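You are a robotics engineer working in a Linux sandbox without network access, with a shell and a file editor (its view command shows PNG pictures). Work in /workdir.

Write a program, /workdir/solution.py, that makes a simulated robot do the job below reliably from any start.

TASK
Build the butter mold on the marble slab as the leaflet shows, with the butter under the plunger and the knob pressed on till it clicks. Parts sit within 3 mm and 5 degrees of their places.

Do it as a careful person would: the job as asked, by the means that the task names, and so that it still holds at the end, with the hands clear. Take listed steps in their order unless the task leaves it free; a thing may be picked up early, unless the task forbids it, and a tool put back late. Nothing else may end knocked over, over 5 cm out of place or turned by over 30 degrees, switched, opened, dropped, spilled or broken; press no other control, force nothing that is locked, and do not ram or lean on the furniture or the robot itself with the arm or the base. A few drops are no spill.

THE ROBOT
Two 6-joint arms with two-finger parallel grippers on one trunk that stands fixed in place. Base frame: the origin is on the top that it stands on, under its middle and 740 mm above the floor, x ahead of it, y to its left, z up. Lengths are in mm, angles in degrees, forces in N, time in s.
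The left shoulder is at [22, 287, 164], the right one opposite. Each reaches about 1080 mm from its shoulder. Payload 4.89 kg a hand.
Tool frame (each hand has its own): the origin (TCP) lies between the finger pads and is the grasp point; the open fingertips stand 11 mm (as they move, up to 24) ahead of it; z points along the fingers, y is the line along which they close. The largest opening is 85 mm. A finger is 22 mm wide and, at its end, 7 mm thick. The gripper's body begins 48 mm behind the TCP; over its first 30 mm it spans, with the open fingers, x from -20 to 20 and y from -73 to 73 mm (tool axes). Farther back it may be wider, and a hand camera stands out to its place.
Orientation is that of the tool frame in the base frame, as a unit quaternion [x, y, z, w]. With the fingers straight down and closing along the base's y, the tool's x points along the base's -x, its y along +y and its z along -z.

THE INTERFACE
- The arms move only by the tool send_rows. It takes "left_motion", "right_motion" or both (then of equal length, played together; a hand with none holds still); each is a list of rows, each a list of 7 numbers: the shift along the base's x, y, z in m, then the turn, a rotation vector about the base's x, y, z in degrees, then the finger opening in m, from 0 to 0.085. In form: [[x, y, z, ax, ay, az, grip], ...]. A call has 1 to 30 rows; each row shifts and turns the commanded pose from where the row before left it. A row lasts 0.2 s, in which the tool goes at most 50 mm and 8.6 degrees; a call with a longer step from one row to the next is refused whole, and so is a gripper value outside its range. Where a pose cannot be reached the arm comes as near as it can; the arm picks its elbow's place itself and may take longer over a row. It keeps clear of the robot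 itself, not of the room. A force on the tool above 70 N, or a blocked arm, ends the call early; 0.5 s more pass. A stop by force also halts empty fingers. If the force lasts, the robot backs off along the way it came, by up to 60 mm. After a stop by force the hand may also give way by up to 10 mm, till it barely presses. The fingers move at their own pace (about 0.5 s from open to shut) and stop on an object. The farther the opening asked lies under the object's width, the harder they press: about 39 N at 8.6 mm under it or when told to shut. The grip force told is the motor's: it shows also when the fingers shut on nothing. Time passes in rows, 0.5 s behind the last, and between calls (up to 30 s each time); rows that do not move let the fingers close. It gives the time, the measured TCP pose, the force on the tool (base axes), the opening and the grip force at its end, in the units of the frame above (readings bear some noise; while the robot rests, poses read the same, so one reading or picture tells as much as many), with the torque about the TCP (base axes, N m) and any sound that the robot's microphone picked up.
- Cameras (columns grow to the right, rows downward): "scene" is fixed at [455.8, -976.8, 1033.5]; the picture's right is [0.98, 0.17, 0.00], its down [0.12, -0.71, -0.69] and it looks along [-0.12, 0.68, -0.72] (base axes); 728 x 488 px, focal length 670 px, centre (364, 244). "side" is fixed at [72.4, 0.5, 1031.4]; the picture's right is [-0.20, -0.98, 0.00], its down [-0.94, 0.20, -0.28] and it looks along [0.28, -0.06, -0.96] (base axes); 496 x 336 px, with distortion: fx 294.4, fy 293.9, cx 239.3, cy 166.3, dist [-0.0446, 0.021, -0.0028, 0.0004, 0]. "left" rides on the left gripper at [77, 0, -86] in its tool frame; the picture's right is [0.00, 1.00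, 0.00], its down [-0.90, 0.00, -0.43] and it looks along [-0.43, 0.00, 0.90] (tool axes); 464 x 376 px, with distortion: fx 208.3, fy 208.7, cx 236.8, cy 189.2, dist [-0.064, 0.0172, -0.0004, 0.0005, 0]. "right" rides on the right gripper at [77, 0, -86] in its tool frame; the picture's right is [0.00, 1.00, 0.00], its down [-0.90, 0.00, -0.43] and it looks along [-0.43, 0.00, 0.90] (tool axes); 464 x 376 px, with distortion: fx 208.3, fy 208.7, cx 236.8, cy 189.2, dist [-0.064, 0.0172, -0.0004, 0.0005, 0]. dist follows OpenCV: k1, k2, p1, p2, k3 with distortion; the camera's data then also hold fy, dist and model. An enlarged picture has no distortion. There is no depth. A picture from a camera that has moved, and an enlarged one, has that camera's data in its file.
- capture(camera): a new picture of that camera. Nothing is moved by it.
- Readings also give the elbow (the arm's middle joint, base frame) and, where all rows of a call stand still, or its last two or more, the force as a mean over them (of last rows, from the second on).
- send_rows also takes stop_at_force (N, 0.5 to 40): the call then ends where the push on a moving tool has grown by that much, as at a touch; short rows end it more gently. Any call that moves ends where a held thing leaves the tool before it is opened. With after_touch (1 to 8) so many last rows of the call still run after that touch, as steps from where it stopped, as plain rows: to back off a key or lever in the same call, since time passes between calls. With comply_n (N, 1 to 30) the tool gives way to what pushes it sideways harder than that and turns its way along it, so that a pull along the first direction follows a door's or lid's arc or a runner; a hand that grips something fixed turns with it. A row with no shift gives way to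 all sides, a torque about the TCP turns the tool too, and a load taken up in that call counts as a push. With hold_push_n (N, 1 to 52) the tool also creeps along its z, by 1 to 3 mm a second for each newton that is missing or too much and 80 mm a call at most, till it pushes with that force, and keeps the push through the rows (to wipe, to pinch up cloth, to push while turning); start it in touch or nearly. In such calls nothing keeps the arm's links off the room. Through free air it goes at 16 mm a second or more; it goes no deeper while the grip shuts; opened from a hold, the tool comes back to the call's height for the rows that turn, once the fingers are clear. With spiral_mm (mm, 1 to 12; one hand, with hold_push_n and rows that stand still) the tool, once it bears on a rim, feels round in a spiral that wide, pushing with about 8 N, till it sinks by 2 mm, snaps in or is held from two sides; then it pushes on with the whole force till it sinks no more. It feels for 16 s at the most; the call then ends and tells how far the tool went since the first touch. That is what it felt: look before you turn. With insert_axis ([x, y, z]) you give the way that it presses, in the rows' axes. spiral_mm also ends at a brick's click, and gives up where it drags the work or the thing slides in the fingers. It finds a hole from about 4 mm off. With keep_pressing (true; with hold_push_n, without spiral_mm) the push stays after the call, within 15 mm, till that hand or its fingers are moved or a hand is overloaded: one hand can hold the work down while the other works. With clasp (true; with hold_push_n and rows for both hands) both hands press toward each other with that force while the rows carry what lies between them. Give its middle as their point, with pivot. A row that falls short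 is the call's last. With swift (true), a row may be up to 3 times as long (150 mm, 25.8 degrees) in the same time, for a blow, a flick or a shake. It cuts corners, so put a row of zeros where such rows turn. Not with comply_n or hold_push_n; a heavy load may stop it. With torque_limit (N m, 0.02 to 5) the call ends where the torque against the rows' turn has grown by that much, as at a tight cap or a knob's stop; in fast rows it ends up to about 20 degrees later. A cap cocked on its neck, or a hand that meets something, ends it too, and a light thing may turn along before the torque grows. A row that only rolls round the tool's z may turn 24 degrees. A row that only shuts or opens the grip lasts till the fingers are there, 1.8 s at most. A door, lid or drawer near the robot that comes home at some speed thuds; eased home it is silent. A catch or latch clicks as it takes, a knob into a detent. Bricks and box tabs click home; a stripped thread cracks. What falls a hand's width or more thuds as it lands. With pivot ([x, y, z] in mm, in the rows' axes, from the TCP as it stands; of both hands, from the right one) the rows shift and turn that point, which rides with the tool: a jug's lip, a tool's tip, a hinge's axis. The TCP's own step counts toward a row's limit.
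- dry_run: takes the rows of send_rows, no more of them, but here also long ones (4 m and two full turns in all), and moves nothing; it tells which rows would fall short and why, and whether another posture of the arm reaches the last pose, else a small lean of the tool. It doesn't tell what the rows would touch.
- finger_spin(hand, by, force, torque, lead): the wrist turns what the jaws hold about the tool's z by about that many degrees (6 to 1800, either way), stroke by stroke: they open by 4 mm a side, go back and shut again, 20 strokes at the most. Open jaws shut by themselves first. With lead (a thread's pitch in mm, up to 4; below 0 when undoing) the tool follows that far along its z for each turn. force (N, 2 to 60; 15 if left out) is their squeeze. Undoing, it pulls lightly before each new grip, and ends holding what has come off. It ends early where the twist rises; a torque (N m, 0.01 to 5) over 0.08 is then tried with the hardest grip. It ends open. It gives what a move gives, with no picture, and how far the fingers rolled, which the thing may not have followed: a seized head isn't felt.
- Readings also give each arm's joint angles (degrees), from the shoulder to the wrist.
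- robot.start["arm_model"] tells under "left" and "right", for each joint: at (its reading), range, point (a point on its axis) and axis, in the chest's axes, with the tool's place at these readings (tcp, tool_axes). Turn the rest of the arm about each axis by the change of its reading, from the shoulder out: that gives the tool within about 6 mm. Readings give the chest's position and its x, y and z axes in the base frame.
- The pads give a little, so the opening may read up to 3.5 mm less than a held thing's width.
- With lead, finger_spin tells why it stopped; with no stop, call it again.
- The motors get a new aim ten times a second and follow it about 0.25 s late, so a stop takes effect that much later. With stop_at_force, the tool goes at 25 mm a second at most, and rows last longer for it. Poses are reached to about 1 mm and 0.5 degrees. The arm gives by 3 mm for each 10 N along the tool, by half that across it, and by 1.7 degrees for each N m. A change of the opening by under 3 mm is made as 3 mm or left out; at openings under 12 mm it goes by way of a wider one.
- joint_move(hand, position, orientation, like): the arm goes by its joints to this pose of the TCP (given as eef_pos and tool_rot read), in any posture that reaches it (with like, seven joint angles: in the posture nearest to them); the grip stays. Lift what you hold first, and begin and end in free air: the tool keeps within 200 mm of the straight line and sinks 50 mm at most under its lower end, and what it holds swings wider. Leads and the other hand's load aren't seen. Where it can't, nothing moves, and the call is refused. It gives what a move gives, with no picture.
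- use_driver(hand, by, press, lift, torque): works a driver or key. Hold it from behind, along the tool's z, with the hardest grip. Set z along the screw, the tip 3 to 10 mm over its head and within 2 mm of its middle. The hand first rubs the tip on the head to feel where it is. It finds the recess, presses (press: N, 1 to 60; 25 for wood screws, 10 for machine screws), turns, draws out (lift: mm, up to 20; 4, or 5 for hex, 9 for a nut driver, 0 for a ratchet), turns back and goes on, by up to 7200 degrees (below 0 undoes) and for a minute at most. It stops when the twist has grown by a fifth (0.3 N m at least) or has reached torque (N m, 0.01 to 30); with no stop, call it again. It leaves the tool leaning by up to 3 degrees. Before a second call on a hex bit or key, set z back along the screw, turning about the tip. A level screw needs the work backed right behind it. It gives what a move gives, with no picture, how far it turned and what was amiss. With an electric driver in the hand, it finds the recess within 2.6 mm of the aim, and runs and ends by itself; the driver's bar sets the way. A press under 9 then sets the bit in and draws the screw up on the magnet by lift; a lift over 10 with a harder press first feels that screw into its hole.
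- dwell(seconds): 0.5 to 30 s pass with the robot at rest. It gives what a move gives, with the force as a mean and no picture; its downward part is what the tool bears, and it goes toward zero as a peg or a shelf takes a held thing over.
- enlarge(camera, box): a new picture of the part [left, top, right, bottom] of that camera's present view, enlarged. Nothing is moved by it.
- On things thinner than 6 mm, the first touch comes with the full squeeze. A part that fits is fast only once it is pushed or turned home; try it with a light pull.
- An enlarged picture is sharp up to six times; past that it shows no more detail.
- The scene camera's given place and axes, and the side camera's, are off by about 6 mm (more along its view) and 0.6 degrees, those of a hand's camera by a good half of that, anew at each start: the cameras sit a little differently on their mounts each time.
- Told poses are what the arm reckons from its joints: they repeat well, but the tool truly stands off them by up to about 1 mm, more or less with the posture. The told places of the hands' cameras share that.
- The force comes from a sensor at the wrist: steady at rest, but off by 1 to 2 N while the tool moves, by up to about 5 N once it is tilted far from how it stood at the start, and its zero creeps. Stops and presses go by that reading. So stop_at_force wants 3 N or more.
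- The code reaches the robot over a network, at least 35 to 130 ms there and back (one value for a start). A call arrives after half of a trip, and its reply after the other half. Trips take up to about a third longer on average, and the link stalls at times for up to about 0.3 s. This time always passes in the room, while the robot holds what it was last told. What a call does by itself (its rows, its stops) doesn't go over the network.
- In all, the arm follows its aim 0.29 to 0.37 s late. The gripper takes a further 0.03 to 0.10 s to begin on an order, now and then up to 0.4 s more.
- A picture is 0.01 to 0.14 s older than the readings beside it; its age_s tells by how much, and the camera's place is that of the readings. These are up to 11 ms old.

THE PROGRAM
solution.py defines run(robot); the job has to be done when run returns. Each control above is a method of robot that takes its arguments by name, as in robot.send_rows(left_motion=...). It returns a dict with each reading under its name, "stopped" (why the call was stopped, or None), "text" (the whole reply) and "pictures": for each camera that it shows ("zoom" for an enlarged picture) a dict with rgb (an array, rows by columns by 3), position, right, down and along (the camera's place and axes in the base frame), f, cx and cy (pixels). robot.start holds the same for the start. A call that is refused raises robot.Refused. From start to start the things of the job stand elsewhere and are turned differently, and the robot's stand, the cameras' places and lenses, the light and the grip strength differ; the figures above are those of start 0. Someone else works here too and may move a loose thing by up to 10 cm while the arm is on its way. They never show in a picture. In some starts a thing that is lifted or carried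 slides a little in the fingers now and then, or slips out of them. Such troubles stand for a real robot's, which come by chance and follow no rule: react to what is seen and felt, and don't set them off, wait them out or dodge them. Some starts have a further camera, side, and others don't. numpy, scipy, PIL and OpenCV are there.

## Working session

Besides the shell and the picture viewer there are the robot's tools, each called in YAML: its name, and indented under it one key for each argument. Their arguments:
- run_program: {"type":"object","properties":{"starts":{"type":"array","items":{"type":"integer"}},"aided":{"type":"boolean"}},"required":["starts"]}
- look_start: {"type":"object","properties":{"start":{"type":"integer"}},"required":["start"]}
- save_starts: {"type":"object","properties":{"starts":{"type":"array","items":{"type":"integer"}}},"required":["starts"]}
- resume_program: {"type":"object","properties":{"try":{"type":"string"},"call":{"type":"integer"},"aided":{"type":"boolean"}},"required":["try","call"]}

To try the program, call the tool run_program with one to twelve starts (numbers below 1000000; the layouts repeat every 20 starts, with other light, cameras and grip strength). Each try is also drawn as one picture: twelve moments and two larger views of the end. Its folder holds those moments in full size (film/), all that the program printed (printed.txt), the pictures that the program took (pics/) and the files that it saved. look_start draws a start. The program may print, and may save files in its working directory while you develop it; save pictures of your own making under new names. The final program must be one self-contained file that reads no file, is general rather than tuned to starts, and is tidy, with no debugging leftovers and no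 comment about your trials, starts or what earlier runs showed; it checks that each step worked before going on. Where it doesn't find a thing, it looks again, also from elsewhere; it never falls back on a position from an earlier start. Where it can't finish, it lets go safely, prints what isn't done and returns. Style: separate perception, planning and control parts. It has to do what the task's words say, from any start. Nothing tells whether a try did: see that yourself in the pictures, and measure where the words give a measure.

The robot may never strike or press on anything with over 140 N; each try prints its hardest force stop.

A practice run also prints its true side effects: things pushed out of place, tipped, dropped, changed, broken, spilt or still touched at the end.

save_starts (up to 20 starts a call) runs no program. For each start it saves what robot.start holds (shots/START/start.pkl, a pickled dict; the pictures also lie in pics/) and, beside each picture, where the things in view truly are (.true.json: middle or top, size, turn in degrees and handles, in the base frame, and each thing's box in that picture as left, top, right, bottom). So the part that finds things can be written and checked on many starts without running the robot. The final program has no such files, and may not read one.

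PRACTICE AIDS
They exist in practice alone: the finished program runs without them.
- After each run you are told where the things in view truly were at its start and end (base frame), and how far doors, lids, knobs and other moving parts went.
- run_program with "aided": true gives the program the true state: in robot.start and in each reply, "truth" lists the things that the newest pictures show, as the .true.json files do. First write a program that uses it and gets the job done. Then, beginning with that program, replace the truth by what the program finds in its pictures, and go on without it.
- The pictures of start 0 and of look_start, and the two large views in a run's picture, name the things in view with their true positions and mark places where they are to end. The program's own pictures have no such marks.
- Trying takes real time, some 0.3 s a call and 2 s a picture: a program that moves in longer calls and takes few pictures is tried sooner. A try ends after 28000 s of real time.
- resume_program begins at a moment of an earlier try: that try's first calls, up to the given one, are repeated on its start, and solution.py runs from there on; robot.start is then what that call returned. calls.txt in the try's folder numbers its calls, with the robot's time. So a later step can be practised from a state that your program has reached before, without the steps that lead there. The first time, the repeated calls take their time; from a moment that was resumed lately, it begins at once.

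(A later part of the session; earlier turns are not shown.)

View /workdir/runs/061_start9818/film.png

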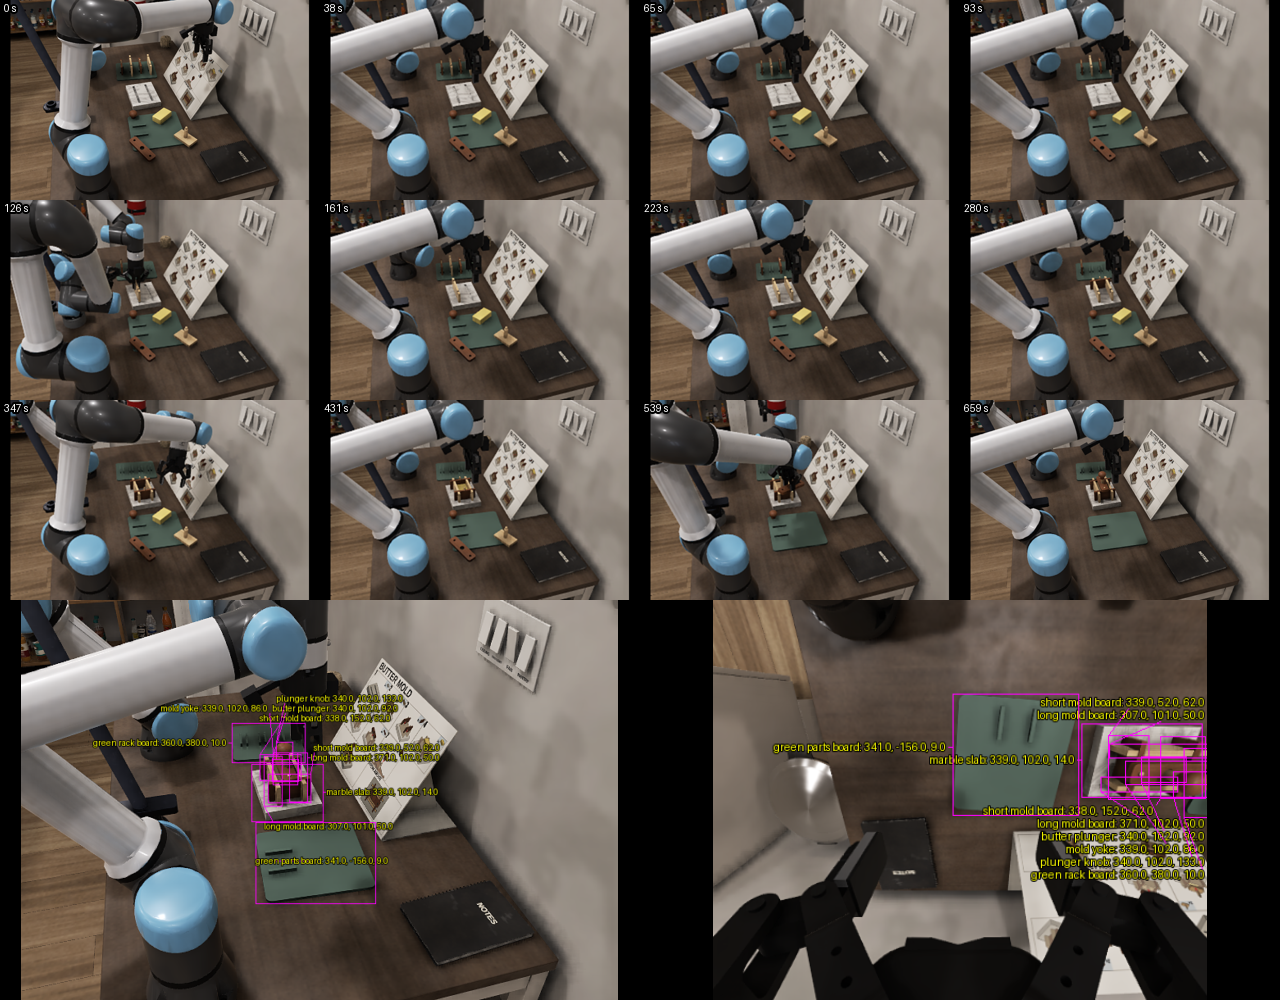

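```bash
cd /workdir/runs/061_start9818/pics && python3 -c "
import cv2, numpy as np
ims=[cv2.resize(cv2.imread('%d_zoom.png'%n),(580,470)) for n in (246,253,267)]
cv2.imwrite('/tmp/m2.png', np.hstack(ims))"
```

```text
(no output)
```

View /tmp/m2.png

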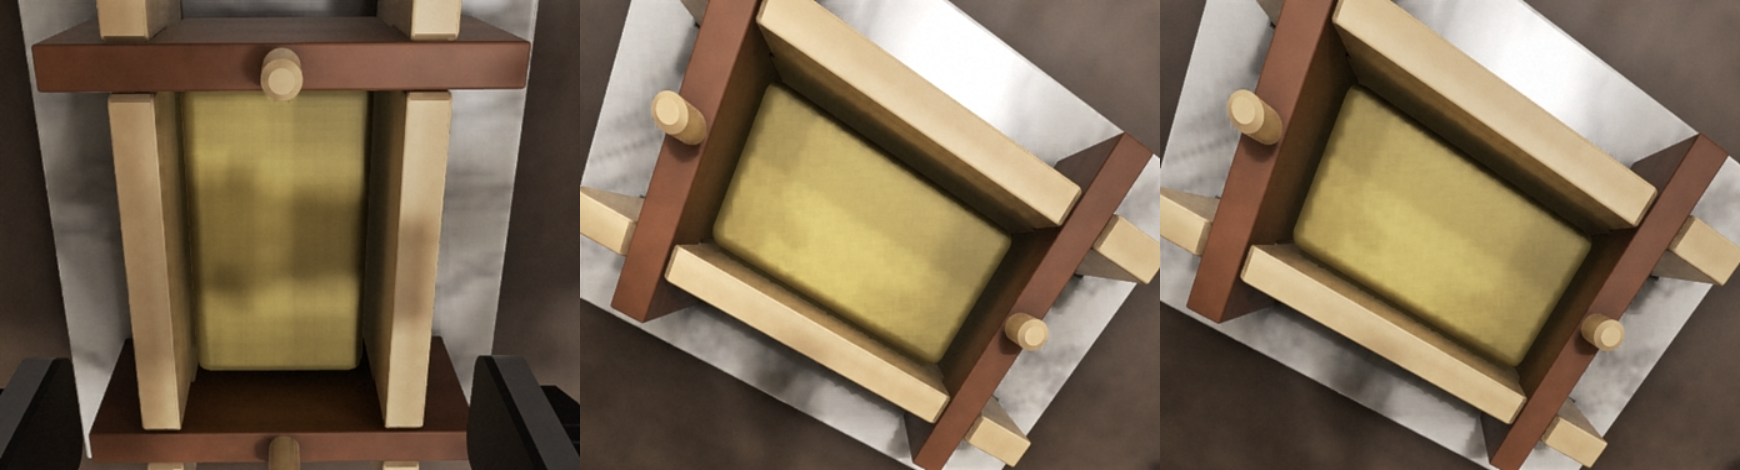

